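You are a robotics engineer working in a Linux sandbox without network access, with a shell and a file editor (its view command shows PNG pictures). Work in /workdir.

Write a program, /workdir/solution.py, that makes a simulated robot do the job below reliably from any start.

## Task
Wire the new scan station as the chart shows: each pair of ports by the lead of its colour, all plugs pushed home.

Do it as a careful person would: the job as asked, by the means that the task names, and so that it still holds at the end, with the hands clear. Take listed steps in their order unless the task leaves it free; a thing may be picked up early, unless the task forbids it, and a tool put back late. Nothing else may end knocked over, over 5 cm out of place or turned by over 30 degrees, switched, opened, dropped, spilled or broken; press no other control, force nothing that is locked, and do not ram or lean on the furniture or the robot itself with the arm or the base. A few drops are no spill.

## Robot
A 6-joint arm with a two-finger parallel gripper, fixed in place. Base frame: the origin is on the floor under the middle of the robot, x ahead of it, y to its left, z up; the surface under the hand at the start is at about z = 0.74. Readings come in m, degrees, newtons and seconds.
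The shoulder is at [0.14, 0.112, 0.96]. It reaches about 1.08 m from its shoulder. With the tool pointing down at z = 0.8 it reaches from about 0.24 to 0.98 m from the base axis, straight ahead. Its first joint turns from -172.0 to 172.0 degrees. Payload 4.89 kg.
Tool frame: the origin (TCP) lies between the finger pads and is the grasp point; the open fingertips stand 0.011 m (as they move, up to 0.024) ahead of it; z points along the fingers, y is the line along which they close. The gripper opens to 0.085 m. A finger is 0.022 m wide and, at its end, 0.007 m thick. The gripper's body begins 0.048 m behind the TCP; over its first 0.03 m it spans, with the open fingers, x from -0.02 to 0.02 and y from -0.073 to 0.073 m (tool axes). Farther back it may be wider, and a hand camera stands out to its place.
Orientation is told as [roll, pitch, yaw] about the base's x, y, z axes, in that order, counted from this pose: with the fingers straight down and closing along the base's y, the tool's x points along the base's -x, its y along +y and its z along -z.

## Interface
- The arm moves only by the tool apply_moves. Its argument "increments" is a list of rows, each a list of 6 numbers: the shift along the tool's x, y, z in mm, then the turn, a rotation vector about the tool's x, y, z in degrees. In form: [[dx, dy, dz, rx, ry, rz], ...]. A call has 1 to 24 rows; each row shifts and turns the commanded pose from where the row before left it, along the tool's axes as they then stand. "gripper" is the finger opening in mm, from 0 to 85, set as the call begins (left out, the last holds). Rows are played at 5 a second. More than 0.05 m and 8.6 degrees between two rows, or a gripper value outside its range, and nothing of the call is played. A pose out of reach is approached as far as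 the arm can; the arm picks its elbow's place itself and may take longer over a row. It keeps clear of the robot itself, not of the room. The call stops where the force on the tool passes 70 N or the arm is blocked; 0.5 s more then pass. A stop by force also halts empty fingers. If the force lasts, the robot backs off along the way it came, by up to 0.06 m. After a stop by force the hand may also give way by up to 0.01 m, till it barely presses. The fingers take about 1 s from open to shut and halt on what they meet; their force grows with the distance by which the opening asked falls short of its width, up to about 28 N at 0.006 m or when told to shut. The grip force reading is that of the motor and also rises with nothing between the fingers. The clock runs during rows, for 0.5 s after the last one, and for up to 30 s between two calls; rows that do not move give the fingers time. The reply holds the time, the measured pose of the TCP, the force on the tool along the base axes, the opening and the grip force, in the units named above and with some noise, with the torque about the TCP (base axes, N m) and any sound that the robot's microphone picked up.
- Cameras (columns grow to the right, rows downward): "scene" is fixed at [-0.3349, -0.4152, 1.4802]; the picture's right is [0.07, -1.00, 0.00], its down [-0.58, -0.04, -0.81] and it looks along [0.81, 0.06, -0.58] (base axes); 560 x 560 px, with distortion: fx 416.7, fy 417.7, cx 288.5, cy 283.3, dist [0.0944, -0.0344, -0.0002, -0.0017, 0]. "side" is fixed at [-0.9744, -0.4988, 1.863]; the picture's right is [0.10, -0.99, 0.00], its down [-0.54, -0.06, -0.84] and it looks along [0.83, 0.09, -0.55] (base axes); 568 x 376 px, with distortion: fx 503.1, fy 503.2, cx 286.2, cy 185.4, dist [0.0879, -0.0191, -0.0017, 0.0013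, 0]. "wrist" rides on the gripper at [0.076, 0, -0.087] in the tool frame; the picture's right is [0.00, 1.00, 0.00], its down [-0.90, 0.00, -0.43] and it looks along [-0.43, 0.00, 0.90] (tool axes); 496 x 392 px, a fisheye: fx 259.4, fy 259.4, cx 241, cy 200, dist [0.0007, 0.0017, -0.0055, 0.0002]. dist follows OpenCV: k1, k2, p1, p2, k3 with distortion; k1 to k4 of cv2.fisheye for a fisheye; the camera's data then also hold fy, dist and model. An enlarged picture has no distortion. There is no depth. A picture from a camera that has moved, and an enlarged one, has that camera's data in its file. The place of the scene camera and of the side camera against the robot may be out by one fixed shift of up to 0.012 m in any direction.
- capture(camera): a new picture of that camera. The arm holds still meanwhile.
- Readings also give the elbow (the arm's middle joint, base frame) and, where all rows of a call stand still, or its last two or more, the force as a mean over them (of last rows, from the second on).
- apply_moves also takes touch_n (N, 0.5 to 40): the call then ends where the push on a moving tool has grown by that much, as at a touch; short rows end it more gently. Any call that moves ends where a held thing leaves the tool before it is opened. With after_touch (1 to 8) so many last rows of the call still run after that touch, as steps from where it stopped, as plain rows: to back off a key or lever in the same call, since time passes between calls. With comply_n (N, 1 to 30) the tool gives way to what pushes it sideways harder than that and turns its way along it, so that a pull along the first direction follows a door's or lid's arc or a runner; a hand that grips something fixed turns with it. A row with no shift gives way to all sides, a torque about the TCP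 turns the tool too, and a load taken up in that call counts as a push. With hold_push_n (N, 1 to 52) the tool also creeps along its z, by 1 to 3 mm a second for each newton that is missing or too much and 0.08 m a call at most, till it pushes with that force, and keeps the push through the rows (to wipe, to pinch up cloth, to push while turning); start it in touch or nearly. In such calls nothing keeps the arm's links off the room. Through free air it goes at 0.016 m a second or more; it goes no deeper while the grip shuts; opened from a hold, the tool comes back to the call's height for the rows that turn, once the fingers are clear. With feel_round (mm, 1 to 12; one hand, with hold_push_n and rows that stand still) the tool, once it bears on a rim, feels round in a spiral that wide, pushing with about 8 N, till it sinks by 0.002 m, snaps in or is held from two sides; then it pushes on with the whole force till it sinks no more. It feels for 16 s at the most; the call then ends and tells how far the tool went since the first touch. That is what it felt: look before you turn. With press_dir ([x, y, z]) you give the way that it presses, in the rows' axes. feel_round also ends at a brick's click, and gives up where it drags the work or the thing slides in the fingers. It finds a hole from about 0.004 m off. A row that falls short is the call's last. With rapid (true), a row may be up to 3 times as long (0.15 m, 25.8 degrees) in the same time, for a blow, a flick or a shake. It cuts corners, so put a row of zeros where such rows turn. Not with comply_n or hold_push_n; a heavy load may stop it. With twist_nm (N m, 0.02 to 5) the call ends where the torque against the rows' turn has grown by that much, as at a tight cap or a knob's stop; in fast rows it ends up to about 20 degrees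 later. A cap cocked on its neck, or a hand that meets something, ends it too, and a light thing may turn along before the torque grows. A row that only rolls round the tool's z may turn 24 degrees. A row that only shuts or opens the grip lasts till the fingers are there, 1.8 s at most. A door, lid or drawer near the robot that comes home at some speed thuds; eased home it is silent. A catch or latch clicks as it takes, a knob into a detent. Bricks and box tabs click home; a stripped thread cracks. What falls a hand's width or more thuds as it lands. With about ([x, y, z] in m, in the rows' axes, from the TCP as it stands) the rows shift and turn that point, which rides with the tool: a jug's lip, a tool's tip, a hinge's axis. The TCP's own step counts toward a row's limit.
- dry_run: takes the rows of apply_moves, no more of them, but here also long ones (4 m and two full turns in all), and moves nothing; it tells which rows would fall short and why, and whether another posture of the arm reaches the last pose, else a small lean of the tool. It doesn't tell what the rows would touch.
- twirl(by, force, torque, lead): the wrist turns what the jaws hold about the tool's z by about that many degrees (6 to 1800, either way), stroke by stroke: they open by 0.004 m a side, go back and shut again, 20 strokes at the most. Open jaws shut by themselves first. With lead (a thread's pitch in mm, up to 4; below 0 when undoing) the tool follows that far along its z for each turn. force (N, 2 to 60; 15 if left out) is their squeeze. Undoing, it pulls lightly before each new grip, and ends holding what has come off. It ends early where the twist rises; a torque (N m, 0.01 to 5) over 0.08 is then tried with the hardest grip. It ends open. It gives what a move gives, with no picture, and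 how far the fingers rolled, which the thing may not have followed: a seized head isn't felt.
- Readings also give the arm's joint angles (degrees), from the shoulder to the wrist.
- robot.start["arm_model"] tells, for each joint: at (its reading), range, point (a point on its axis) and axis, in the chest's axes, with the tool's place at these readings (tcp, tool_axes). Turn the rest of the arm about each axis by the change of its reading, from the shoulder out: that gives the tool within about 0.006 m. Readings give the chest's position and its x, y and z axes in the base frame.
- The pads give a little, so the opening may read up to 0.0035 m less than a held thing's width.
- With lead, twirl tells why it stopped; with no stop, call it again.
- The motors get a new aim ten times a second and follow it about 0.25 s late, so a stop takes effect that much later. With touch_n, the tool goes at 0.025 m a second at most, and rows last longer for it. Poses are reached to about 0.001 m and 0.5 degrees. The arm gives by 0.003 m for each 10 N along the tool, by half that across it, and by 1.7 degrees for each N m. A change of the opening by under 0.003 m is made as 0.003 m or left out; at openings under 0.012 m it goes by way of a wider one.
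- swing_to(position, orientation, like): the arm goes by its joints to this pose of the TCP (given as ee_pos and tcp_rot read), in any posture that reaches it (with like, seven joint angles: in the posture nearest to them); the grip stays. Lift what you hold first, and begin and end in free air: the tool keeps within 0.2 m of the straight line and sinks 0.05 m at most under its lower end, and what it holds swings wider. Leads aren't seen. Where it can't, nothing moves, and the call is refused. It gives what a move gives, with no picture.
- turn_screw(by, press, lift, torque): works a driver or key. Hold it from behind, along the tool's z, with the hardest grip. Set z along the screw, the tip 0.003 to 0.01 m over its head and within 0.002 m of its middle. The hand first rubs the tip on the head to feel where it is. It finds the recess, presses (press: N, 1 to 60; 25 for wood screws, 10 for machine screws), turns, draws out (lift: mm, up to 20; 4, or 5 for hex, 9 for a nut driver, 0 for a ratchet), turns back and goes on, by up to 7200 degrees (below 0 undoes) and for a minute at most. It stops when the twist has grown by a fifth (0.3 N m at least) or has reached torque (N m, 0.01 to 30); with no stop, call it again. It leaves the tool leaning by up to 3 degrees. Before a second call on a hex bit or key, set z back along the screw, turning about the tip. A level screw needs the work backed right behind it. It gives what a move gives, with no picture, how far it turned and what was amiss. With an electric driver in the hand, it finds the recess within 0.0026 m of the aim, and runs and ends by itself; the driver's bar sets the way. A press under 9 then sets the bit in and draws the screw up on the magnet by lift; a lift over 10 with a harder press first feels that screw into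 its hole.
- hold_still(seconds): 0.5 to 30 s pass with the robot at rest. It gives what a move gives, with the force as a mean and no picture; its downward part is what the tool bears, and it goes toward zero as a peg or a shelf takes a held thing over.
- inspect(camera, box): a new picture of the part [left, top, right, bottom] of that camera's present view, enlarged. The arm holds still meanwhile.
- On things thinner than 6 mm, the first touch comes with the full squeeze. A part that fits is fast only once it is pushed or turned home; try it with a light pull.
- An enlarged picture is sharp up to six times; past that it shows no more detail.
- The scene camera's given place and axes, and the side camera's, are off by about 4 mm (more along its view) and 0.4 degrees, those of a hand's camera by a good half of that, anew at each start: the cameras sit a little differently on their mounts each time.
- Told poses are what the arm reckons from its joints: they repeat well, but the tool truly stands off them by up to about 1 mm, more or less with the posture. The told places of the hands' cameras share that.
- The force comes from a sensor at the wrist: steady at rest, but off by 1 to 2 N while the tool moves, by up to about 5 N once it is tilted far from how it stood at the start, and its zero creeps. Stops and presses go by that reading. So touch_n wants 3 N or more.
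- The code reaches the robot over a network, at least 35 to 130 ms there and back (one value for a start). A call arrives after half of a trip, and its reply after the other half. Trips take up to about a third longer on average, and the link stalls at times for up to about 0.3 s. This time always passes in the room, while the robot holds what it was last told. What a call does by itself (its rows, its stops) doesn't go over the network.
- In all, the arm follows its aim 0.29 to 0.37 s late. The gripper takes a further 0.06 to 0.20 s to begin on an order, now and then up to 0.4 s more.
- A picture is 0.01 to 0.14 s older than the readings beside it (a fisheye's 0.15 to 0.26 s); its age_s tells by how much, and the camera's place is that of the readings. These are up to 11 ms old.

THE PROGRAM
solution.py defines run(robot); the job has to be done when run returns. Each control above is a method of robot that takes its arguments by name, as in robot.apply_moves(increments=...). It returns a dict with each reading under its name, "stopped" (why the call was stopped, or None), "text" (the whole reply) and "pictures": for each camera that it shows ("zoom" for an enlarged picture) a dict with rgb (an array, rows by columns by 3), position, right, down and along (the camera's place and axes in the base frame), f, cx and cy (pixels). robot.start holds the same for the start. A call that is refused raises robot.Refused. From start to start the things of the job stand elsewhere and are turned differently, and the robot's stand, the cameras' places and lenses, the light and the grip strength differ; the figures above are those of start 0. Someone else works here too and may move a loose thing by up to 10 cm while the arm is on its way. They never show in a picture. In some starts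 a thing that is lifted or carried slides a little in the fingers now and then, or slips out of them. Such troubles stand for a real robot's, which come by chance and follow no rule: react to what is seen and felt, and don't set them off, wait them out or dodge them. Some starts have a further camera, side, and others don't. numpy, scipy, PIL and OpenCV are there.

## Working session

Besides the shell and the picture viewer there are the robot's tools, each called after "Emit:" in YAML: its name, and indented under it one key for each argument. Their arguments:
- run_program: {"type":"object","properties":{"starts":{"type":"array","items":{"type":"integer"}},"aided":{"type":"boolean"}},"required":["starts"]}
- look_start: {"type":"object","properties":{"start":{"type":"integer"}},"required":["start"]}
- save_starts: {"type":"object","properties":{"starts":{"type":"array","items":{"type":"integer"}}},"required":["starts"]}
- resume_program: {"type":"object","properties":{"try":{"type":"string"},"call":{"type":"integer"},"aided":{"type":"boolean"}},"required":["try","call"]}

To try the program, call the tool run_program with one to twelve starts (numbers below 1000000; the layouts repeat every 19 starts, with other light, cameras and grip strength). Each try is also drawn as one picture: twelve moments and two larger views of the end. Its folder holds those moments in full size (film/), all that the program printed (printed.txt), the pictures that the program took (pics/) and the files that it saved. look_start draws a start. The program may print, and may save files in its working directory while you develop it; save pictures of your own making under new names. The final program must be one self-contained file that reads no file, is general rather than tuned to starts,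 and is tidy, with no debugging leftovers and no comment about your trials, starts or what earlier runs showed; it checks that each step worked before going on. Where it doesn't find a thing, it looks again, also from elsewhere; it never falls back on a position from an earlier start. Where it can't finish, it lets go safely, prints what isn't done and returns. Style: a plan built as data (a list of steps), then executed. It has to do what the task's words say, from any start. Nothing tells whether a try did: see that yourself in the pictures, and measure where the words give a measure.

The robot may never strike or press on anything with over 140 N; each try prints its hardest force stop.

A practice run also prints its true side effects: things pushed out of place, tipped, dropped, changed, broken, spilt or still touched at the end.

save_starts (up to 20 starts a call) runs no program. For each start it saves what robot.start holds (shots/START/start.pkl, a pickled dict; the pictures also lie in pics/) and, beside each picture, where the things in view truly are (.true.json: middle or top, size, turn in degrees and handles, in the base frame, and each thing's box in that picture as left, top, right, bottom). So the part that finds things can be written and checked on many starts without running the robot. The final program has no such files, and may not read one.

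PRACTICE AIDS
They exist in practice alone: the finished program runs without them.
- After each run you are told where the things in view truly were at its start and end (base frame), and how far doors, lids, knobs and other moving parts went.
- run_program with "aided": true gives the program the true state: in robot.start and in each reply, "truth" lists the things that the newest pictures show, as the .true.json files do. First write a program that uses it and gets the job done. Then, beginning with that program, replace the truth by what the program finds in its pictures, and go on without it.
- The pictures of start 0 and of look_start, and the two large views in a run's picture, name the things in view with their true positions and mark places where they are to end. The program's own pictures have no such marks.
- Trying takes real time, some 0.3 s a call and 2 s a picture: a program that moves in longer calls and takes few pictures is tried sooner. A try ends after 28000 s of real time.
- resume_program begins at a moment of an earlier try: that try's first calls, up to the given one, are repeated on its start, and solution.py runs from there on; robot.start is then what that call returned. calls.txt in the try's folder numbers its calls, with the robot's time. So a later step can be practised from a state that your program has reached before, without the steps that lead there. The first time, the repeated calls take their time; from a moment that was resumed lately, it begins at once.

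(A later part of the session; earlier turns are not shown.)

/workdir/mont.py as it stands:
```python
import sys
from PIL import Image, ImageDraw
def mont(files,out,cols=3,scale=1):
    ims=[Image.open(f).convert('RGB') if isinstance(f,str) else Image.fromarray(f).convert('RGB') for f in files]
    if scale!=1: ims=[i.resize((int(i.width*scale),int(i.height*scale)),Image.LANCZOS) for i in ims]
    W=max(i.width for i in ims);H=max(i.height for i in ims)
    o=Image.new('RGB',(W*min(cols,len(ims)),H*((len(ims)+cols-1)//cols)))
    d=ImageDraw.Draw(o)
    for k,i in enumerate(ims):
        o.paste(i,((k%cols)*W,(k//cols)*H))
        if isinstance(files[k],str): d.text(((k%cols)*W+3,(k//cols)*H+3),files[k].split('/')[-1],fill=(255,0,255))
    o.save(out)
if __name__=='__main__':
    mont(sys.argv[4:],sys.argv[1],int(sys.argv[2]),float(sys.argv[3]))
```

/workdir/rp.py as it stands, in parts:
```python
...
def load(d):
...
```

```bash
cd /workdir; python3 - <<'E'
import rp
from mont import mont
L=rp.load('runs/009_start0'); L2=rp.load('runs/009_start14'); L3=rp.load('runs/009_start15')
f=lambda L,c:list(L[c][2]['pictures'].values())[0]['file']
mont([f(L,c) for c in (67,169,188)]+[f(L2,c) for c in (88,97,106,115)]+[f(L3,216),f(L3,276)],'tmp/m.png',3,1)
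E
sed -n '/c188/,/c194/p' runs/009_start0/printed.txt | cut -c1-200; sed -n '/c216/,/c229/p' runs/009_start15/printed.txt; grep -v "push\|ease\|in port\| port \|landed\| close\|spots" runs/009_start8/printed.txt | cut -c1-250
```

```text
[c188 t295]  spots green [0.98]
[c188 t295]  above [ 58.08 -75.15   5.5 ] [105.3   0.    0. ] 0.99 moved [24.08 48.85  0.  ]
[c188 t295]  room 20.0 -9.18
Trying again: there is no room to grip the green plug.
[c188 t295] TROUBLE there is no room to grip the green plug
[c194 t304]  spots black [0.87, 0.86]
[c216 t336]  spots yellow [0.92]
[c216 t336]  spots white [0.93]
[c216 t336]  above [235.63 -89.47   7.  ] [72.3  0.   0. ] 1.0 moved [2.63 7.53 0.  ]
[c216 t336]  room 28.0 -10.49
[c218 t338]  close [235.7  -89.24   7.08] [72.6  0.5  0.1] 1.0
[c221 t344]  landed False [0.38 0.17 1.28]
[c222 t345]  grip 16.0 [-2.6   0.55 22.94]
[c224 t348]  held [0.76 0.16 0.42] [-0.4 -0.4  0.3] 1.0
[c224 t348]  port True [-0.06  0.    0.05]
[c226 t352]  push 4.24 [ 0.92 -4.31 -0.1 ] set()
[c227 t354]  push 7.81 [ 1.84 -6.93  0.7 ] set()
[c228 t356]  push 13.01 [ 2.13 -7.64  0.  ] {'snap'}
[c229 t357]  ease 13.09 [ 0.71 -0.42 -1.1 ] {'snap'}
[c2 t5] rough 0.49
[c20 t28] station [ 590.65 -490.65  739.83] -134.96 fix [ 0.89 -1.99 -2.66] [-0.01 -0.18 -0.2 ] rot [5, 4, 4, 6, 5, 6, 3, 2]
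[c22 t30] chart margin 79.77 worst 48.58
[c22 t30] chart [('black', 'PRINTER DC', 'POWER A'), ('blue', 'PRINTER USB', 'TERMINAL 1'), ('red', 'POWER B', 'TERMINAL DC'), ('green', 'TERMINAL 3', 'SCANNER USB'), ('yellow', 'TERMINAL LAN', 'NETWORK LAN'), ('white', 'TERMINAL 2', 'SCALE USB')]
[c34 t48] order [('blue', 'PRINTER USB', 0.0), ('black', 'PRINTER DC', 0.16), ('black', 'POWER A', 0.47), ('red', 'POWER B', 0.06), ('red', 'TERMINAL DC', 0.05), ('blue', 'TERMINAL 1', 1.43), ('green', 'TERMINAL 3', 0.01), ('yellow', 'TERMINAL LAN', 
[c34 t48] == blue PRINTER USB [-252.  -106.     5.5]
[c36 t55]  above [-252.52 -105.43    5.5 ] [76.6  0.   0. ] 1.0 moved [-0.52  0.57  0.  ]
[c36 t55]  room 12.0 34.27
[c41 t63]  grip 18.1 [-2.97 -0.1  22.24]
[c43 t67]  held [0.12 0.62 0.01] [-0.   0.4 -0.1] 1.0
[c52 t83] == black PRINTER DC [-261.  -182.     6.5]
[c54 t85]  above [-261.76 -182.05    6.5 ] [62.  0.  0.] 1.0 moved [-0.76 -0.05  0.  ]
[c54 t85]  room 12.0 12.27
[c59 t94]  grip 12.7 [-2.95  0.29 22.14]
[c61 t98]  held [0.14 0.57 0.03] [-0.   0.3  0. ] 0.97
[c70 t114] == black POWER A [-191.  -220.     6.5]
[c72 t116]  above [-219.3  -202.34    6.5 ] [52.6  0.   0. ] 0.75 moved [-28.3   17.66   0.  ]
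[c72 t116]  room 28.0 -5.2
[c77 t126]  grip 4.0 [-3.24  0.53 21.85]
Trying again: the fingers do not hold the plug alone.
[c79 t130] TROUBLE the fingers do not hold the plug alone
[c85 t138] order [('black', 'POWER A', 1.35), ('red', 'POWER B', 0.25), ('red', 'TERMINAL DC', 0.05), ('blue', 'TERMINAL 1', 1.38), ('green', 'TERMINAL 3', 0.01), ('yellow', 'TERMINAL LAN', 0.1), ('yellow', 'NETWORK LAN', 0.05), ('white', 'TERMINAL 2
[c85 t138] == black POWER A [-186.  -184.     6.5]
[c87 t144]  above [-186.49 -183.65    6.5 ] [26.  0.  0.] 0.87 moved [-0.49  0.35  0.  ]
[c87 t144]  room 28.0 -5.21
[c92 t154]  grip 12.7 [-2.51 -0.8  22.07]
[c94 t158]  held [0.38 0.56 2.72] [-0.4  0.9  0.1] 0.99
Trying again: the black plug has slid in the fingers.
[c98 t168] TROUBLE the black plug has slid in the fingers
[c116 t195] order [('black', 'POWER A', 1.52), ('red', 'POWER B', 0.06), ('red', 'TERMINAL DC', 0.05), ('green', 'TERMINAL 3', 0.05), ('yellow', 'TERMINAL LAN', 0.16), ('yellow', 'NETWORK LAN', 0.1), ('white', 'TERMINAL 2', 0.17), ('green', 'SCANNER 
[c116 t195] == black POWER A [-194.  -185.     6.5]
[c118 t199]  above [-187.27 -181.68    6.5 ] [19.1  0.   0. ] 0.91 moved [6.73 3.32 0.  ]
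[c118 t199]  room 28.0 -4.83
[c118 t199]  tug 19 12 [  0. -60.   0.] 17.09
[c122 t209]  cord 2.5
[c127 t219]  above [-185.02 -247.35    6.5 ] [2.4 0.  0. ] 1.0 moved [-17.41  -8.99  -0.  ]
[c127 t219]  room 20.0 -3.58
[c127 t219]  tug 14 10 [  0. -45.   0.] 13.34
[c131 t230]  cord 3.2
[c136 t240]  above [-198.45 -287.31    6.5 ] [-10.3   0.    0. ] 1.0 moved [-15.31   5.    -0.  ]
[c136 t240]  room 12.0 -5.4
[c136 t240]  tug 15 12 [-60.  60.   0.] 13.57
[c140 t250]  cord 3.2
[c145 t262]  above [-255.12 -252.31    6.5 ] [-30.1   0.    0. ] 0.97 moved [ -8.33 -34.73  -0.  ]
[c145 t262]  room 12.0 -4.29
[c157 t286] order [('red', 'POWER B', 0.1), ('red', 'TERMINAL DC', 0.1), ('blue', 'TERMINAL 1', 0.17), ('black', 'POWER A', 0.01), ('green', 'TERMINAL 3', 0.01), ('yellow', 'TERMINAL LAN', 0.1), ('yellow', 'NETWORK LAN', 0.05), ('white', 'TERMINAL 2'
[c157 t286] == red POWER B [ -98.  -123.     6.5]
[c159 t290]  above [ -99.25 -121.72    6.5 ] [92.3  0.   0. ] 0.99 moved [-1.25  1.28  0.  ]
[c159 t290]  room 12.0 34.7
[c164 t299]  grip 13.1 [-3.48  0.29 21.73]
[c166 t302]  held [0.02 0.34 0.04] [ 0.1 -0.2 -0. ] 1.0
[c175 t318] == red TERMINAL DC [ -18.  -120.     6.5]
[c177 t320]  above [ -18.02 -116.24    6.5 ] [70.1  0.   0. ] 1.0 moved [-0.02  3.76  0.  ]
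[c177 t320]  room 12.0 27.79
[c182 t329]  grip 12.7 [-3.65  0.26 21.71]
[c184 t332]  held [-0.09  0.34 -0.03] [ 0.  -0.2 -0.1] 1.0
[c205 t365] order [('blue', 'TERMINAL 1', 0.17), ('black', 'POWER A', 0.03), ('green', 'TERMINAL 3', 0.0), ('yellow', 'TERMINAL LAN', 0.11), ('yellow', 'NETWORK LAN', 0.05), ('white', 'TERMINAL 2', 0.16), ('green', 'SCANNER USB', 0.46), ('white', 'SC
[c205 t365] == blue TERMINAL 1 [-214.  -236.     5.5]
[c207 t368]  above [-214.22 -235.97    5.5 ] [-2.8  0.   0. ] 1.0 moved [-0.22  0.03  0.  ]
[c207 t368]  room 12.0 12.16
[c212 t379]  grip 18.1 [-3.93 -0.54 22.27]
[c214 t384]  held [0.02 0.56 0.05] [-0.7 -0.6 -0.1] 1.0
[c234 t416] order [('black', 'POWER A', 0.03), ('green', 'TERMINAL 3', 0.0), ('yellow', 'TERMINAL LAN', 0.11), ('yellow', 'NETWORK LAN', 0.05), ('white', 'TERMINAL 2', 0.11), ('green', 'SCANNER USB', 0.46), ('white', 'SCALE USB', 0.0)]
[c234 t416] == black POWER A [-252.  -257.     6.5]
[c236 t419]  above [-250.89 -258.28    6.5 ] [-8.4  0.   0. ] 1.0 moved [ 1.11 -1.28  0.  ]
[c236 t419]  room 12.0 37.31
[c241 t430]  grip 12.7 [-2.67 -0.25 21.43]
[c243 t436]  held [-0.21  0.6  -0.21] [-0.6  0.6 -0.1] 0.92
[c258 t459] order [('green', 'TERMINAL 3', 0.01), ('yellow', 'TERMINAL LAN', 0.1), ('yellow', 'NETWORK LAN', 0.05), ('white', 'TERMINAL 2', 0.17), ('green', 'SCANNER USB', 0.43), ('white', 'SCALE USB', 0.0)]
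[c258 t459] == green TERMINAL 3 [ 57.  -73.    5.5]
[c260 t463]  above [ 58.52 -71.29   5.5 ] [68.9  0.   0. ] 0.98 moved [1.52 1.71 0.  ]
[c260 t463]  room 12.0 19.98
[c265 t472]  grip 18.1 [-2.39  0.51 22.69]
[c267 t475]  held [0.15 0.62 0.1 ] [-0.2 -0.3 -0. ] 1.0
[c276 t490] == yellow TERMINAL LAN [192. -68.   7.]
[c278 t493]  above [190.9  -67.34   7.  ] [91.2  0.   0. ] 1.0 moved [-1.1   0.66  0.  ]
[c278 t493]  room 12.0 18.92
[c283 t502]  grip 16.0 [-3.2   0.4  21.46]
[c285 t505]  held [0.19 0.59 0.17] [-0.  -0.4  0.1] 1.0
[c296 t524] == yellow NETWORK LAN [272. -66.   7.]
[c298 t526]  above [271.16 -65.21   7.  ] [86.4  0.   0. ] 1.0 moved [-0.84  0.79  0.  ]
[c298 t526]  room 12.0 35.21
[c303 t534]  grip 16.0 [-3.42  0.7  21.09]
[c305 t538]  held [-0.24  0.59 -0.17] [-0.2  0.2 -0. ] 1.0
[c319 t560] order [('white', 'TERMINAL 2', 0.19), ('green', 'SCANNER USB', 0.39), ('white', 'SCALE USB', 0.0)]
[c319 t560] == white TERMINAL 2 [ 237.  -136.     5.5]
[c321 t565]  above [ 236.93 -135.47    5.5 ] [38.  0.  0.] 0.98 moved [-0.07  0.53  0.  ]
[c321 t565]  room 12.0 23.36
[c326 t574]  grip 18.1 [-2.62 -0.19 22.7 ]
[c328 t579]  held [-0.01  0.58  0.03] [ 0.2 -0.4  0.1] 1.0
[c335 t592] == green SCANNER USB [ 133.  -101.     5.5]
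[c337 t594]  above [ 133.27 -100.82    5.5 ] [70.2  0.   0. ] 0.99 moved [0.27 0.18 0.  ]
[c337 t594]  room 28.0 0.1
[c342 t603]  grip 18.1 [-1.89  0.32 26.12]
[c344 t607]  held [0.18 0.6  0.16] [-0.6  0.   0.2] 1.0
[c359 t631] order [('white', 'SCALE USB', 0.0)]
[c359 t631] == white SCALE USB [ 272.  -180.     5.5]
[c361 t635]  above [ 271.39 -179.68    5.5 ] [13.6  0.   0. ] 0.97 moved [-0.61  0.32  0.  ]
[c361 t635]  room 12.0 32.84
[c366 t646]  grip 18.1 [-2.83 -0.8  21.82]
[c368 t651]  held [-0.43  0.29 -0.12] [-1.2 -0.4 -0.3] 0.97
All plugs are home.
```

View /workdir/tmp/m.png

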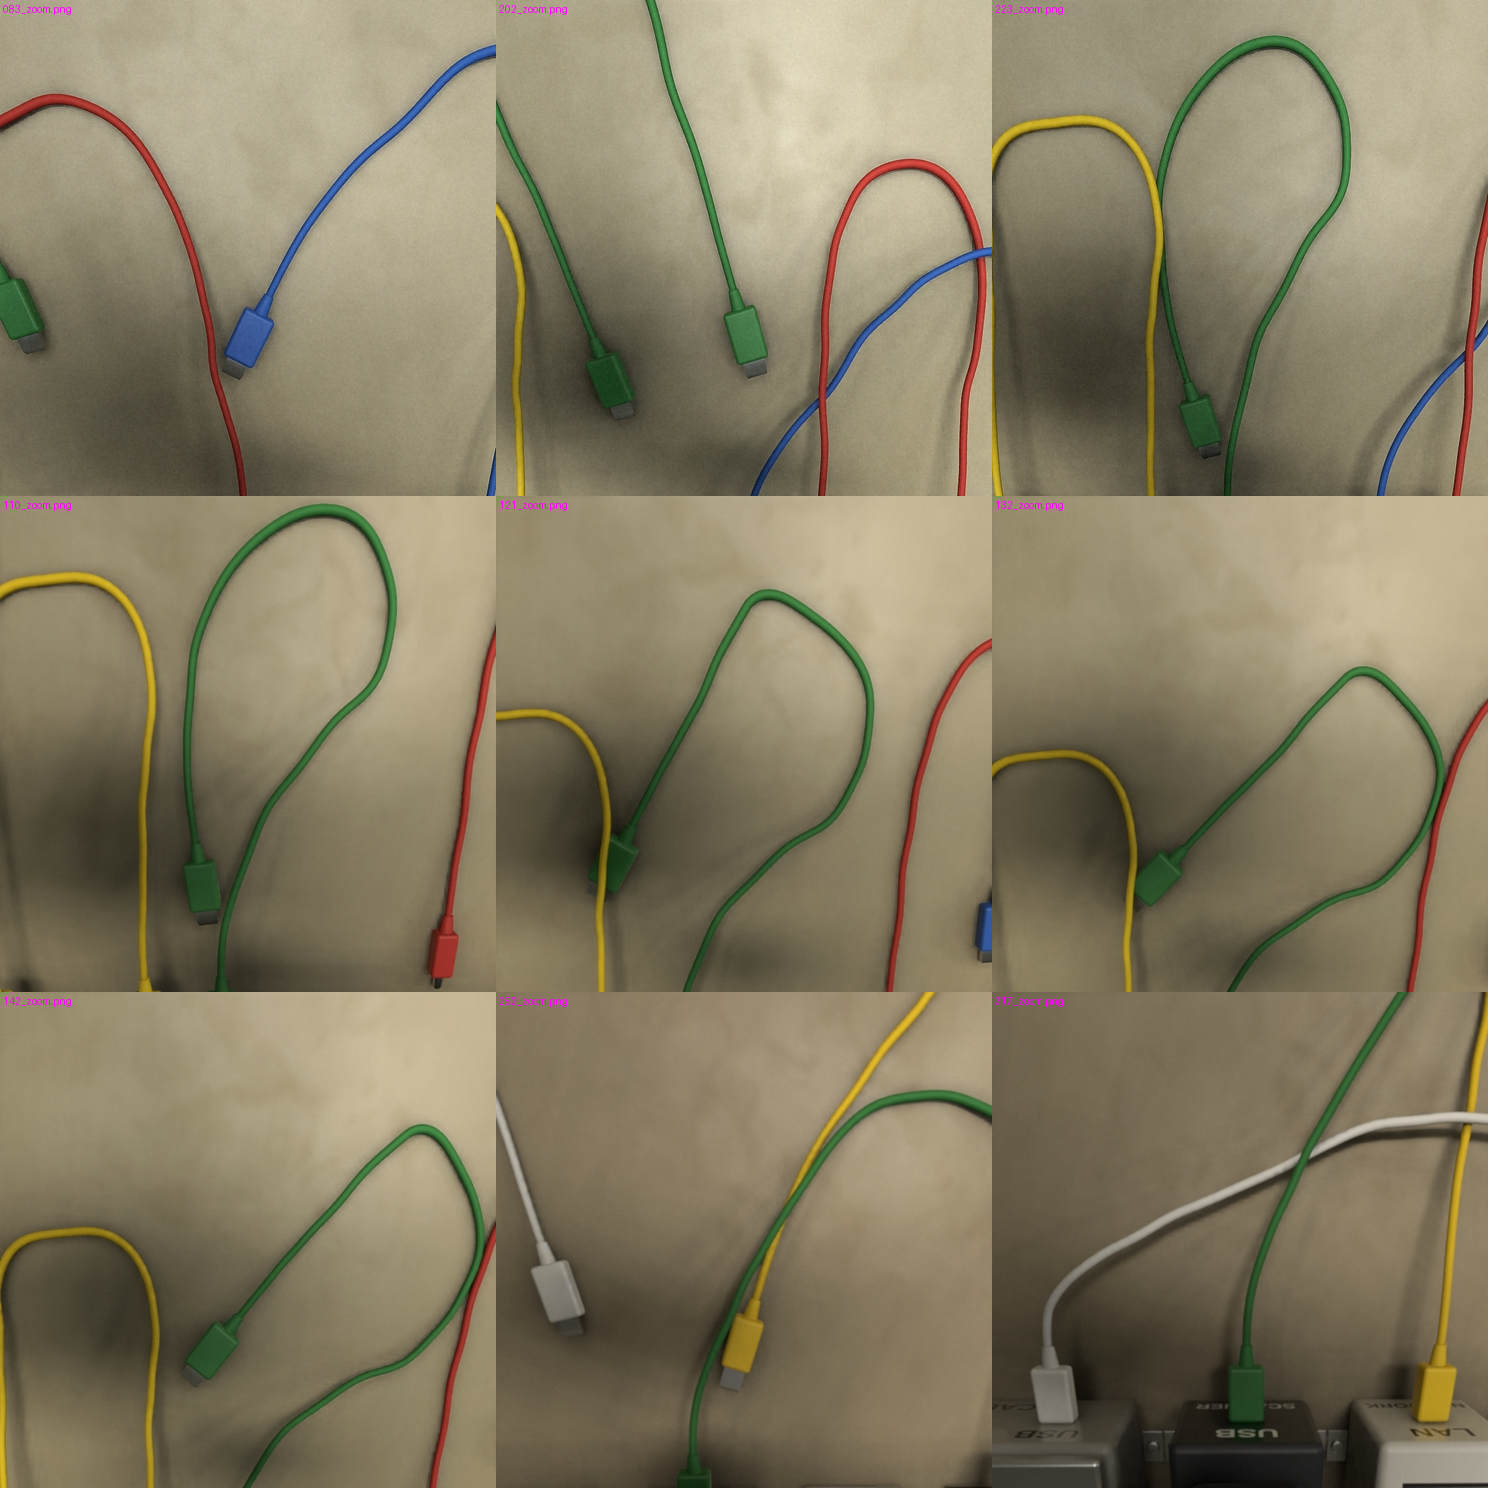

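```bash
cd /workdir && wc -l src/*.py && cat src/a_base.py src/f_hand.py src/g_room.py
```

```text
  192 src/a_base.py
   73 src/b_station.py
   82 src/c_ports.py
  225 src/d_plugs.py
  108 src/e_chart.py
  114 src/e_table.py
  120 src/f_hand.py
  174 src/g_room.py
  383 src/m_main.py
   49 src/z_debug.py
 1520 total
"""Wires the scan station as its chart shows.

The program finds the row of devices, measures the ports with the hand camera, reads the
chart, and then plugs the leads in one plug at a time. Lengths are in metres. The station
frame has its origin on the table under the port TERMINAL 2, x to the right along the
fronts, y into the devices and z up.
"""
import functools
import itertools
from collections import Counter
from dataclasses import dataclass

import cv2
import numpy as np
from PIL import Image, ImageDraw, ImageFont
from scipy import ndimage
from scipy.optimize import least_squares, linear_sum_assignment
from scipy.spatial.transform import Rotation

MM = 0.001
UP = np.array([0.0, 0.0, 1.0])
TABLE_Z = 0.74
TABLE_X, TABLE_Y = (-0.62, 0.68), (-0.335, -0.003)


# --------------------------------------------------------------------------- the things

@dataclass(frozen=True)
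class Kind:
    """Measures of a type of plug and of the opening that takes it."""
    name: str
    width: float
    height: float
    tip: float
    tip_size: tuple
    hole: tuple


DC = Kind("DC", 13 * MM, 13 * MM, 10 * MM, (5.5 * MM, 5.5 * MM), (6.6 * MM, 6.6 * MM))
USB = Kind("USB", 18 * MM, 11 * MM, 9 * MM, (12 * MM, 4.5 * MM), (13.2 * MM, 5.7 * MM))
LAN = Kind("LAN", 16 * MM, 14 * MM, 13 * MM, (11.7 * MM, 8 * MM), (12.9 * MM, 9.2 * MM))
BODY = 28 * MM
BOOT = 10 * MM
CABLE = 4 * MM


@dataclass(frozen=True)
class Port:
    """A port: its name on the chart, its place along the fronts, and its device's shade."""
    name: str
    kind: Kind
    x: float
    dark: bool


@dataclass(frozen=True)
class Lead:
    """A lead and the two ports that the chart gives it, the left one first."""
    colour: str
    ports: tuple

    @property
    def kind(self):
        return self.ports[0].kind


PORT_HEIGHT = 40 * MM
PORTS = (
    Port("PRINTER DC", DC, -350 * MM, False), Port("PRINTER USB", USB, -300 * MM, False),
    Port("POWER A", DC, -207 * MM, True), Port("POWER B", DC, -163 * MM, True),
    Port("TERMINAL DC", DC, -84 * MM, True), Port("TERMINAL 1", USB, -42 * MM, True),
    Port("TERMINAL 2", USB, 0.0, True), Port("TERMINAL 3", USB, 42 * MM, True),
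    Port("TERMINAL LAN", LAN, 84 * MM, True), Port("NETWORK LAN", LAN, 168 * MM, False),
    Port("SCANNER USB", USB, 263 * MM, True), Port("SCALE USB", USB, 360 * MM, False))

# Housings as left, right, front, back and top in mm, then their grey value.
HOUSINGS = (
    (-390, -260, 0, 165, 90, 120), (-380, -270, 15, 125, 122, 45), (-233, -137, 0, 120, 74, 45),
    (-110, 110, 0, 85, 74, 45), (136, 200, 0, 86, 74, 200), (227, 299, 0, 96, 74, 40),
    (325, 465, 0, 150, 84, 90))


# ---------------------------------------------------------------------------- geometry

@dataclass
class Pose:
    """A place and three axes (the columns of R)."""
    p: np.ndarray
    R: np.ndarray

    def __mul__(self, other):
        return Pose(self.p + self.R @ other.p, self.R @ other.R)

    def __call__(self, points):
        return np.asarray(points, float) @ self.R.T + self.p

    def inverse(self):
        return Pose(-self.R.T @ self.p, self.R.T)

    def nudged(self, step):
        """Shifted (mm) and turned (degrees) along its own axes."""
        step = np.asarray(step, float)
        return self * Pose(step[:3] * MM, Rotation.from_rotvec(np.radians(step[3:])).as_matrix())

    def shifted(self, shift):
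        return Pose(self.p + shift, self.R)


HERE = Pose(np.zeros(3), np.eye(3))


def turn(axis, degrees):
    return Rotation.from_euler(axis, degrees, degrees=True).as_matrix()


def unit(v):
    v = np.asarray(v, float)
    return v / np.maximum(np.linalg.norm(v, axis=-1, keepdims=True), 1e-12)


def box_corners(low, high):
    return np.array(list(itertools.product(*zip(low, high))))


def grey(rgb):
    return cv2.cvtColor(np.asarray(rgb, np.float32), cv2.COLOR_RGB2GRAY)


def blur(image, sigma):
    return cv2.GaussianBlur(image, (0, 0), sigma)


class View:
    """A picture with its camera; the pose's axes are right, down and along."""

    def __init__(self, picture, pose=None):
        self.picture = picture
        self.rgb = np.asarray(picture["rgb"], np.float32)
        self.pose = pose or Pose(np.array(picture["position"], float),
                                 np.array([picture[k] for k in ("right", "down", "along")], float).T)

    def at(self, pose):
        return View(self.picture, pose)

    def pixels(self, points, pose=None):
        pose, pic = pose or self.pose, self.picture
        x, y, z = np.moveaxis((np.asarray(points, float) - pose.p) @ pose.R, -1, 0)
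        if pic.get("model") == "fisheye":
            r = np.hypot(x, y) + 1e-12
            t = np.arctan2(r, z)
            scale = t * np.polyval([*pic["dist"][::-1], 1], t * t) / r
            a, b = np.where(t < 1.1, x * scale, 9), y * scale
        else:
            z = np.maximum(z, 1e-6)
            a, b = x / z, y / z
            if pic.get("model"):
                k1, k2, p1, p2, k3 = pic["dist"]
                r2 = np.minimum(a * a + b * b, 1.5)
                scale = np.polyval([k3, k2, k1, 1], r2)
                a, b = (a * scale + 2 * p1 * a * b + p2 * (r2 + 2 * a * a),
                        b * scale + 2 * p2 * a * b + p1 * (r2 + 2 * b * b))
        return np.stack([pic["f"] * a + pic["cx"], pic.get("fy", pic["f"]) * b + pic["cy"]], -1)

    def holds(self, uv, margin=0):
        rows, cols = self.rgb.shape[:2]
        return ((uv[..., 0] >= margin) & (uv[..., 0] <= cols - 1 - margin)
                & (uv[..., 1] >= margin) & (uv[..., 1] <= rows - 1 - margin))

    def plane(self, corner, right, down, shape, image=None):
        """The picture laid onto a plane's grid, and where it covers that grid."""
        rows, cols = np.indices(shape)
        uv = self.pixels(corner + cols[..., None] * right + rows[..., None] * down)
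        return sample(self.rgb if image is None else image, uv), self.holds(uv)


def sample(image, uv):
    uv = np.clip(uv, -9999, 9999).astype(np.float32)
    return cv2.remap(image, uv[..., 0], uv[..., 1], cv2.INTER_LINEAR, borderMode=cv2.BORDER_REPLICATE)


def peak(scores):
    """The highest score with its column and row, to a fraction of a cell."""
    _, best, _, (x, y) = cv2.minMaxLoc(scores)
    if not (0 < x < scores.shape[1] - 1 and 0 < y < scores.shape[0] - 1):
        return -1.0, np.array([x, y], float)
    lines = (scores[y, x - 1:x + 2], scores[y - 1:y + 2, x])
    return best, np.array([x, y]) + [0.5 * (a - c) / min(a - 2 * b + c, -1e-9) for a, b, c in lines]


class Trouble(Exception):
    """A step that did not work."""


# ----------------------------------------------------------------------------- the hand

DOWN = np.diag([-1.0, 1.0, -1.0])
STILL = [0.0] * 6
FAST, CARRY, CAREFUL = 45 * MM, 22 * MM, 8 * MM
FINGERTIP = 24 * MM


def hand_axes(heading, tilt):
    """Fingers down, the camera behind them, leaning so that they point ahead by tilt (degrees)."""
    return turn("z", heading) @ turn("y", -tilt) @ DOWN


class Hand:
    """The arm, its gripper and its camera, driven by poses in a working frame."""

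    def __init__(self, robot):
        self.robot = robot
        self.base, self.fix = HERE, HERE
        self.heard = set()
        self.take(robot.start)
        self.lens = View(robot.start["pictures"]["wrist"])
        self.mount = self.pose.inverse() * self.lens.pose
        chest = Pose(np.array(robot.start["chest position"]), np.array(robot.start["chest axes"]).T)
        self.shoulder = chest(robot.start["arm_model"]["point"][0])

    def work_in(self, frame):
        """Makes a frame, given in the present working frame, the working frame."""
        self.base = frame.inverse() * self.base
        self.pose = frame.inverse() * self.pose

    def take(self, reply):
        axes = Rotation.from_euler("xyz", reply["tcp_rot"], degrees=True).as_matrix() @ DOWN
        self.pose = self.base * Pose(np.array(reply["ee_pos"], float), axes)
        self.force = self.base.R @ reply["ft_force"]
        self.opening = reply["gripper_width"]
        self.stopped = reply["stopped"]
        self.listen(reply)

    def listen(self, reply):
        self.heard |= {sound for sound in ("snap", "pop") if sound in str(reply.get("heard"))}

    @property
    def camera(self):
        return self.pose * self.mount * self.fix

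    def slack(self, pose):
        """How much farther the arm could stretch with the tool at this pose."""
        wrist = pose([0, 0, -0.242]) - self.base(self.shoulder)
        return 0.817 - np.hypot(np.sqrt(max(wrist[:2] @ wrist[:2] - 0.13 ** 2, 0)) - 0.1, wrist[2])

    def within_reach(self, pose):
        """The pose, drawn toward the robot as far as the arm needs."""
        inward = unit((self.base(self.shoulder) - pose.p) * [1, 1, 0])
        return pose.shifted(inward * max(0, 1.1 * (0.02 - self.slack(pose))))

    def rows(self, path, step):
        """Rows that lead along straight lines through the poses of the path."""
        rows, at = [], self.pose
        for goal in path:
            spin = Rotation.from_matrix(at.R.T @ goal.R).as_rotvec()
            shift = goal.p - at.p
            count = int(max(np.linalg.norm(shift) / step, np.degrees(np.linalg.norm(spin)) / 7)) + 1
            for k in range(count):
                axes = at.R @ Rotation.from_rotvec(spin * k / count).as_matrix()
                rows.append([float(v) / count for v in (*(axes.T @ shift / MM), *np.degrees(spin))])
            at = goal
        return rows

    def play(self, rows, **options):
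        """Plays the rows and tells whether they ran to their end."""
        for first in range(0, len(rows), 24):
            self.take(self.robot.apply_moves(increments=rows[first:first + 24], **options))
            if self.stopped:
                return False
        return True

    def go(self, *path, step=FAST, within=4 * MM, opening=None):
        """Moves through free air and checks that the hand got there."""
        options = {} if opening is None else {"gripper": float(opening / MM)}
        for _ in range(3):
            if not self.play(self.rows(path, step) + [STILL] * 2, **options):
                raise Trouble(f"a move was stopped: {self.stopped}")
            miss = np.linalg.norm(self.pose.p - path[-1].p)
            if miss <= within:
                return
            path, step = path[-1:], min(step, CARRY)
        if miss > within + 3 * MM:
            raise Trouble("a pose is out of reach")

    def shift(self, shift, step, **options):
        """Shifts the commanded pose, also under load; tells whether it ran to its end."""
        return self.play(self.rows([self.pose.shifted(shift)], step) + [STILL] * 2, **options)

    def grip(self, opening):
        self.play([STILL] * 4, gripper=float(opening / MM))

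    def view(self, reply, name):
        self.listen(reply)
        view = View(reply["pictures"][name])
        return view.at(self.base * view.pose * self.fix)

    def picture(self):
        return self.view(self.robot.capture(camera="wrist"), "wrist")

    def zoom(self, point, radius):
        """An enlarged picture of what lies within the radius of a point."""
        rows, cols = self.lens.rgb.shape[:2]
        angle = np.arctan2(radius, np.linalg.norm(point - self.camera.p))
        half = np.clip(self.lens.picture["f"] * angle, 41, rows / 2 - 1)
        u, v = np.clip(self.lens.pixels(point, self.camera), half, [cols - half, rows - half])
        box = [int(value) for value in (u - half, v - half, u + half, v + half)]
        return self.view(self.robot.inspect(camera="wrist", box=box), "zoom")

    def facing(self, point, axes, distance, below=0.0):
        """The pose from which the camera sees the point that many degrees below its middle."""
        mount = self.mount * self.fix
        sight = axes @ mount.R @ turn("x", -below)[:, 2]
        return self.within_reach(Pose(point - sight * distance - axes @ mount.p, axes))


# ------------------------------------------------------- room for the hand, and the order

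TILTS = (12.0, 20.0, 28.0)
PLAY = 8 * MM
LEG = 162 * MM

# Parts of the hand in mm: where each begins over the fingertips, how far it reaches ahead
# and behind, and how far it stands out beyond the face of a pad.
HAND_PARTS = np.array([(-5, 11, 11, 7), (6, 11, 11, 14), (40, 20, 20, 18), (50, 14, 14, 33),
                       (72, 20, 20, 52), (90, 38, 38, 30), (110, 65, 96, 32)]) * MM
FINGERS = HAND_PARTS[:2]


def grip_pose(thing, thickness, tilt):
    """Where the tool grips a plug or a cord, with the fingertips just clear of its underside."""
    axes = hand_axes(yaw_of(thing.R), tilt + np.degrees(np.arcsin(thing.R[2, 0])))
    lowest = 1.1 * MM + 11 * MM * np.sin(np.radians(tilt))
    tip = thing([-2.5 * MM, 0, lowest - thickness / 2])
    tip[2] = max(tip[2], lowest)
    return Pose(tip - axes[:, 2] * FINGERTIP, axes)


def clearance(grip, width, points, parts):
    """How far the points are from the parts of the hand as it comes down, open, to a grip."""
    x, y, z = ((points - grip.p) @ grip.R).T
    low, ahead, behind, side = parts.T[..., None]
    gaps = np.max([-x - ahead, x - behind, abs(y) - (width + PLAY) / 2 - side, z + low - FINGERTIP], 0)
    return gaps.min(initial=0.1)


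def housing_points():
    points = [(x, front, z) for left, right, front, _, top, _ in HOUSINGS
              for x in range(left, right + 1, 12) for z in (10, 40, top)]
    return np.array(points + [(x, 95, z) for x in range(-100, 101, 20) for z in (130, 180, 230)]) * MM


def tender_points(ports):
    """Points on plugged plugs and the cord right behind them, where a touch would lever them out."""
    points = [np.zeros((0, 3))]
    for port in ports:
        for along in np.arange(BODY / 2, -BODY / 2 - BOOT - 45 * MM, -7 * MM):
            side = port.kind.width / 2 if along > -BODY / 2 - MM else CABLE
            points.append(plug_at(port)([(along, across, 6 * MM) for across in (-side, side)]))
    return np.concatenate(points)


def room(grip, width, loose, fast):
    """The room round a grip: from loose things to the fingers, and from fast ones to the whole hand."""
    return min(clearance(grip, width, loose, FINGERS), clearance(grip, width, fast, HAND_PARTS) - 3 * MM)


def choose_tilt(thing, width, thickness, loose, fast):
    """The least tilt at which a grip has room, or else the one with the most; and that room."""
    rooms = [room(grip_pose(thing, thickness, tilt), width, loose, fast) for tilt in TILTS]
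    best = np.argmax(np.minimum(rooms, 1.5 * MM))
    return TILTS[best], rooms[best]


def match_plugs(lead, plugs, plugged):
    """Gives each loose plug of a lead the open port on its side, so that the cord gets no twist."""
    ports = [port for port in lead.ports if port not in plugged]
    if len(plugs) == 2:
        left = plugs[0].R[:, 1] + plugs[1].R[:, 1]
        plugs = sorted(plugs, key=lambda plug: -plug.p @ left)
    elif plugs:
        ports = sorted(ports, key=lambda port: abs(port.x - plugs[0].p[0]))
    return dict(zip(ports, plugs))


def foreseen(lead, loose, plugged):
    """How a lead will lie once these of its ports are plugged: points on the cord that hangs
    from them, points on the rest of it, and the pose of its loose plug."""
    def line(*corners):
        return np.concatenate([np.linspace(a, b, int(np.linalg.norm(b - a) / (3 * MM)) + 2)
                               for a, b in zip(corners, corners[1:])])

    boot, bend = (np.array([-BODY / 2 - BOOT - back, 0, 0]) for back in (0, 15 * MM))
    far = bend - [LEG, 0, 0]
    ends = [plug_at(port) for port in plugged]
    rest, plug = np.zeros((0, 3)), None
    if len(plugged) == 2:
        left, right = ends
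        reach = (right.p[0] - left.p[0]) / 2 - 30 * MM
        depth = np.sqrt(max(LEG ** 2 - reach ** 2, 0))
        hanging = line(left(boot), left(bend), left(bend - [depth, reach, 0]),
                       right(bend - [depth, -reach, 0]), right(bend), right(boot))
    else:
        (end,), (port,) = ends, plugged
        pull = loose[port](far) - end(bend)
        hanging = line(end(boot), end(bend), end(bend) + LEG * unit(pull))
        plug = loose.get(lead.ports[1 - lead.ports.index(port)])
        if plug is not None:
            plug = plug.shifted(plug.R[:, 0] * 0.8 * max(0, np.linalg.norm(pull) - LEG - 70 * MM))
            rest = line(hanging[-1], plug(far), plug.p, *plug(box_corners(*np.outer([-1, 1], [BODY, lead.kind.width, 0]) / 2)))
            rest[:, 2] = CABLE
    hanging[:, 2] = cord_height(hanging, plugged)
    return hanging, rest, plug


def wiring_order(leads, loose, table):
    """The order of the ports in which the hand is least hindered by cords and plugs.

    loose gives the pose of the plug for each port that is to be plugged.
    """
    housings = housing_points()

    @functools.cache
    def lie(lead, done):
        plugged = tuple(port for port in lead.ports if port in done or port in table.plugged)
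        if not done:
            return table.points(lead), np.zeros((0, 3)), None, tender_points(plugged)
        return *foreseen(lead, loose, plugged), tender_points(plugged)

    @functools.cache
    def hindrance(lead, port, own, other, done):
        plug = lie(lead, own)[2] if own else loose[port]
        hanging, rest, _, tender = lie(other, done)
        if other is lead:
            cords, tender = hanging if own else table.points(lead, plug), np.r_[tender, housings]
        else:
            cords = np.r_[hanging, rest]
        width, costs = lead.kind.width, []
        for tilt in TILTS:
            grip, ready = (grip_pose(pose, lead.kind.height, tilt) for pose in (plug, plug_at(port, 8 * MM)))
            gaps = [clearance(grip, width, cords, FINGERS), clearance(grip, width, tender, HAND_PARTS),
                    clearance(ready, width, cords, FINGERS) if other is not lead else 0.1]
            costs.append(np.array([1, 2, 1]) @ (0.3 * ramp(np.array(gaps), 25 * MM, 0) ** 2
                                                + ramp(np.array(gaps), 4 * MM, -2 * MM)))
        return np.array(costs)

    @functools.cache
    def best(state):
        choices = []
        for k, (lead, own) in enumerate(zip(leads, state)):
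            waiting = sum(len(done) + len(table.plugged.keys() & other.ports) == 1
                          for other, done in zip(leads, state) if other is not lead)
            for port in lead.ports:
                if port in loose and port not in own:
                    costs = sum(hindrance(lead, port, own, other, done) for other, done in zip(leads, state))
                    cost = min(costs + 0.01 * np.array(TILTS)) + 0.05 * waiting
                    later, order = best((*state[:k], own | {port}, *state[k + 1:]))
                    choices.append((cost + later, ((lead, port, cost), *order)))
        return min(choices, key=lambda choice: choice[0], default=(0.0, ()))

    order = best((frozenset(),) * len(leads))[1]
    dbg("order", [(l.colour, p.name, round(float(c) - 0.12, 2)) for l, p, c in order])
    return [(lead, port) for lead, port, _ in order]


def choose_tug(lead, plug, table, others, fast):
    """A grip on a plug's cord and a shift of it that draw the plug into the open, or None."""
    cord = table.cord(lead, plug)
    loose = np.r_[others, table.points(lead, plug, cord)]
    shifts = [np.array([back, side, 0]) * MM for back in range(0, -81, -20) for side in range(-75, 76, 15)]
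    choices = []
    for k, piece in list(enumerate(cord))[2::2]:
        tilt, space = choose_tilt(piece, CABLE + 4 * MM, CABLE, loose, fast)
        if space < 0:
            continue
        grip = grip_pose(piece, CABLE, tilt)
        for shift in shifts:
            moved = plug.shifted(plug.R @ (shift * [1, 1 - k / 32, 1]))
            end = grip.shifted(plug.R @ shift)
            if end.p[1] > TABLE_Y[0] + 0.03 and clearance(end, CABLE, fast, HAND_PARTS) > 5 * MM:
                gained = room(grip_pose(moved, lead.kind.height, TILTS[0]), lead.kind.width, loose, fast)
                worth = min(gained, 12 * MM) + min(space, 4 * MM) - 0.04 * np.linalg.norm(shift) - 0.2 * MM * k
                choices.append((worth, grip, end, gained, k, shift))
    if not choices:
        return None
    _, grip, end, gained, k, shift = max(choices, key=lambda choice: choice[0])
    dbg(" tug", len(cord), k, shift / MM, gained / MM)
    return (grip, end) if gained > 0 else None
```

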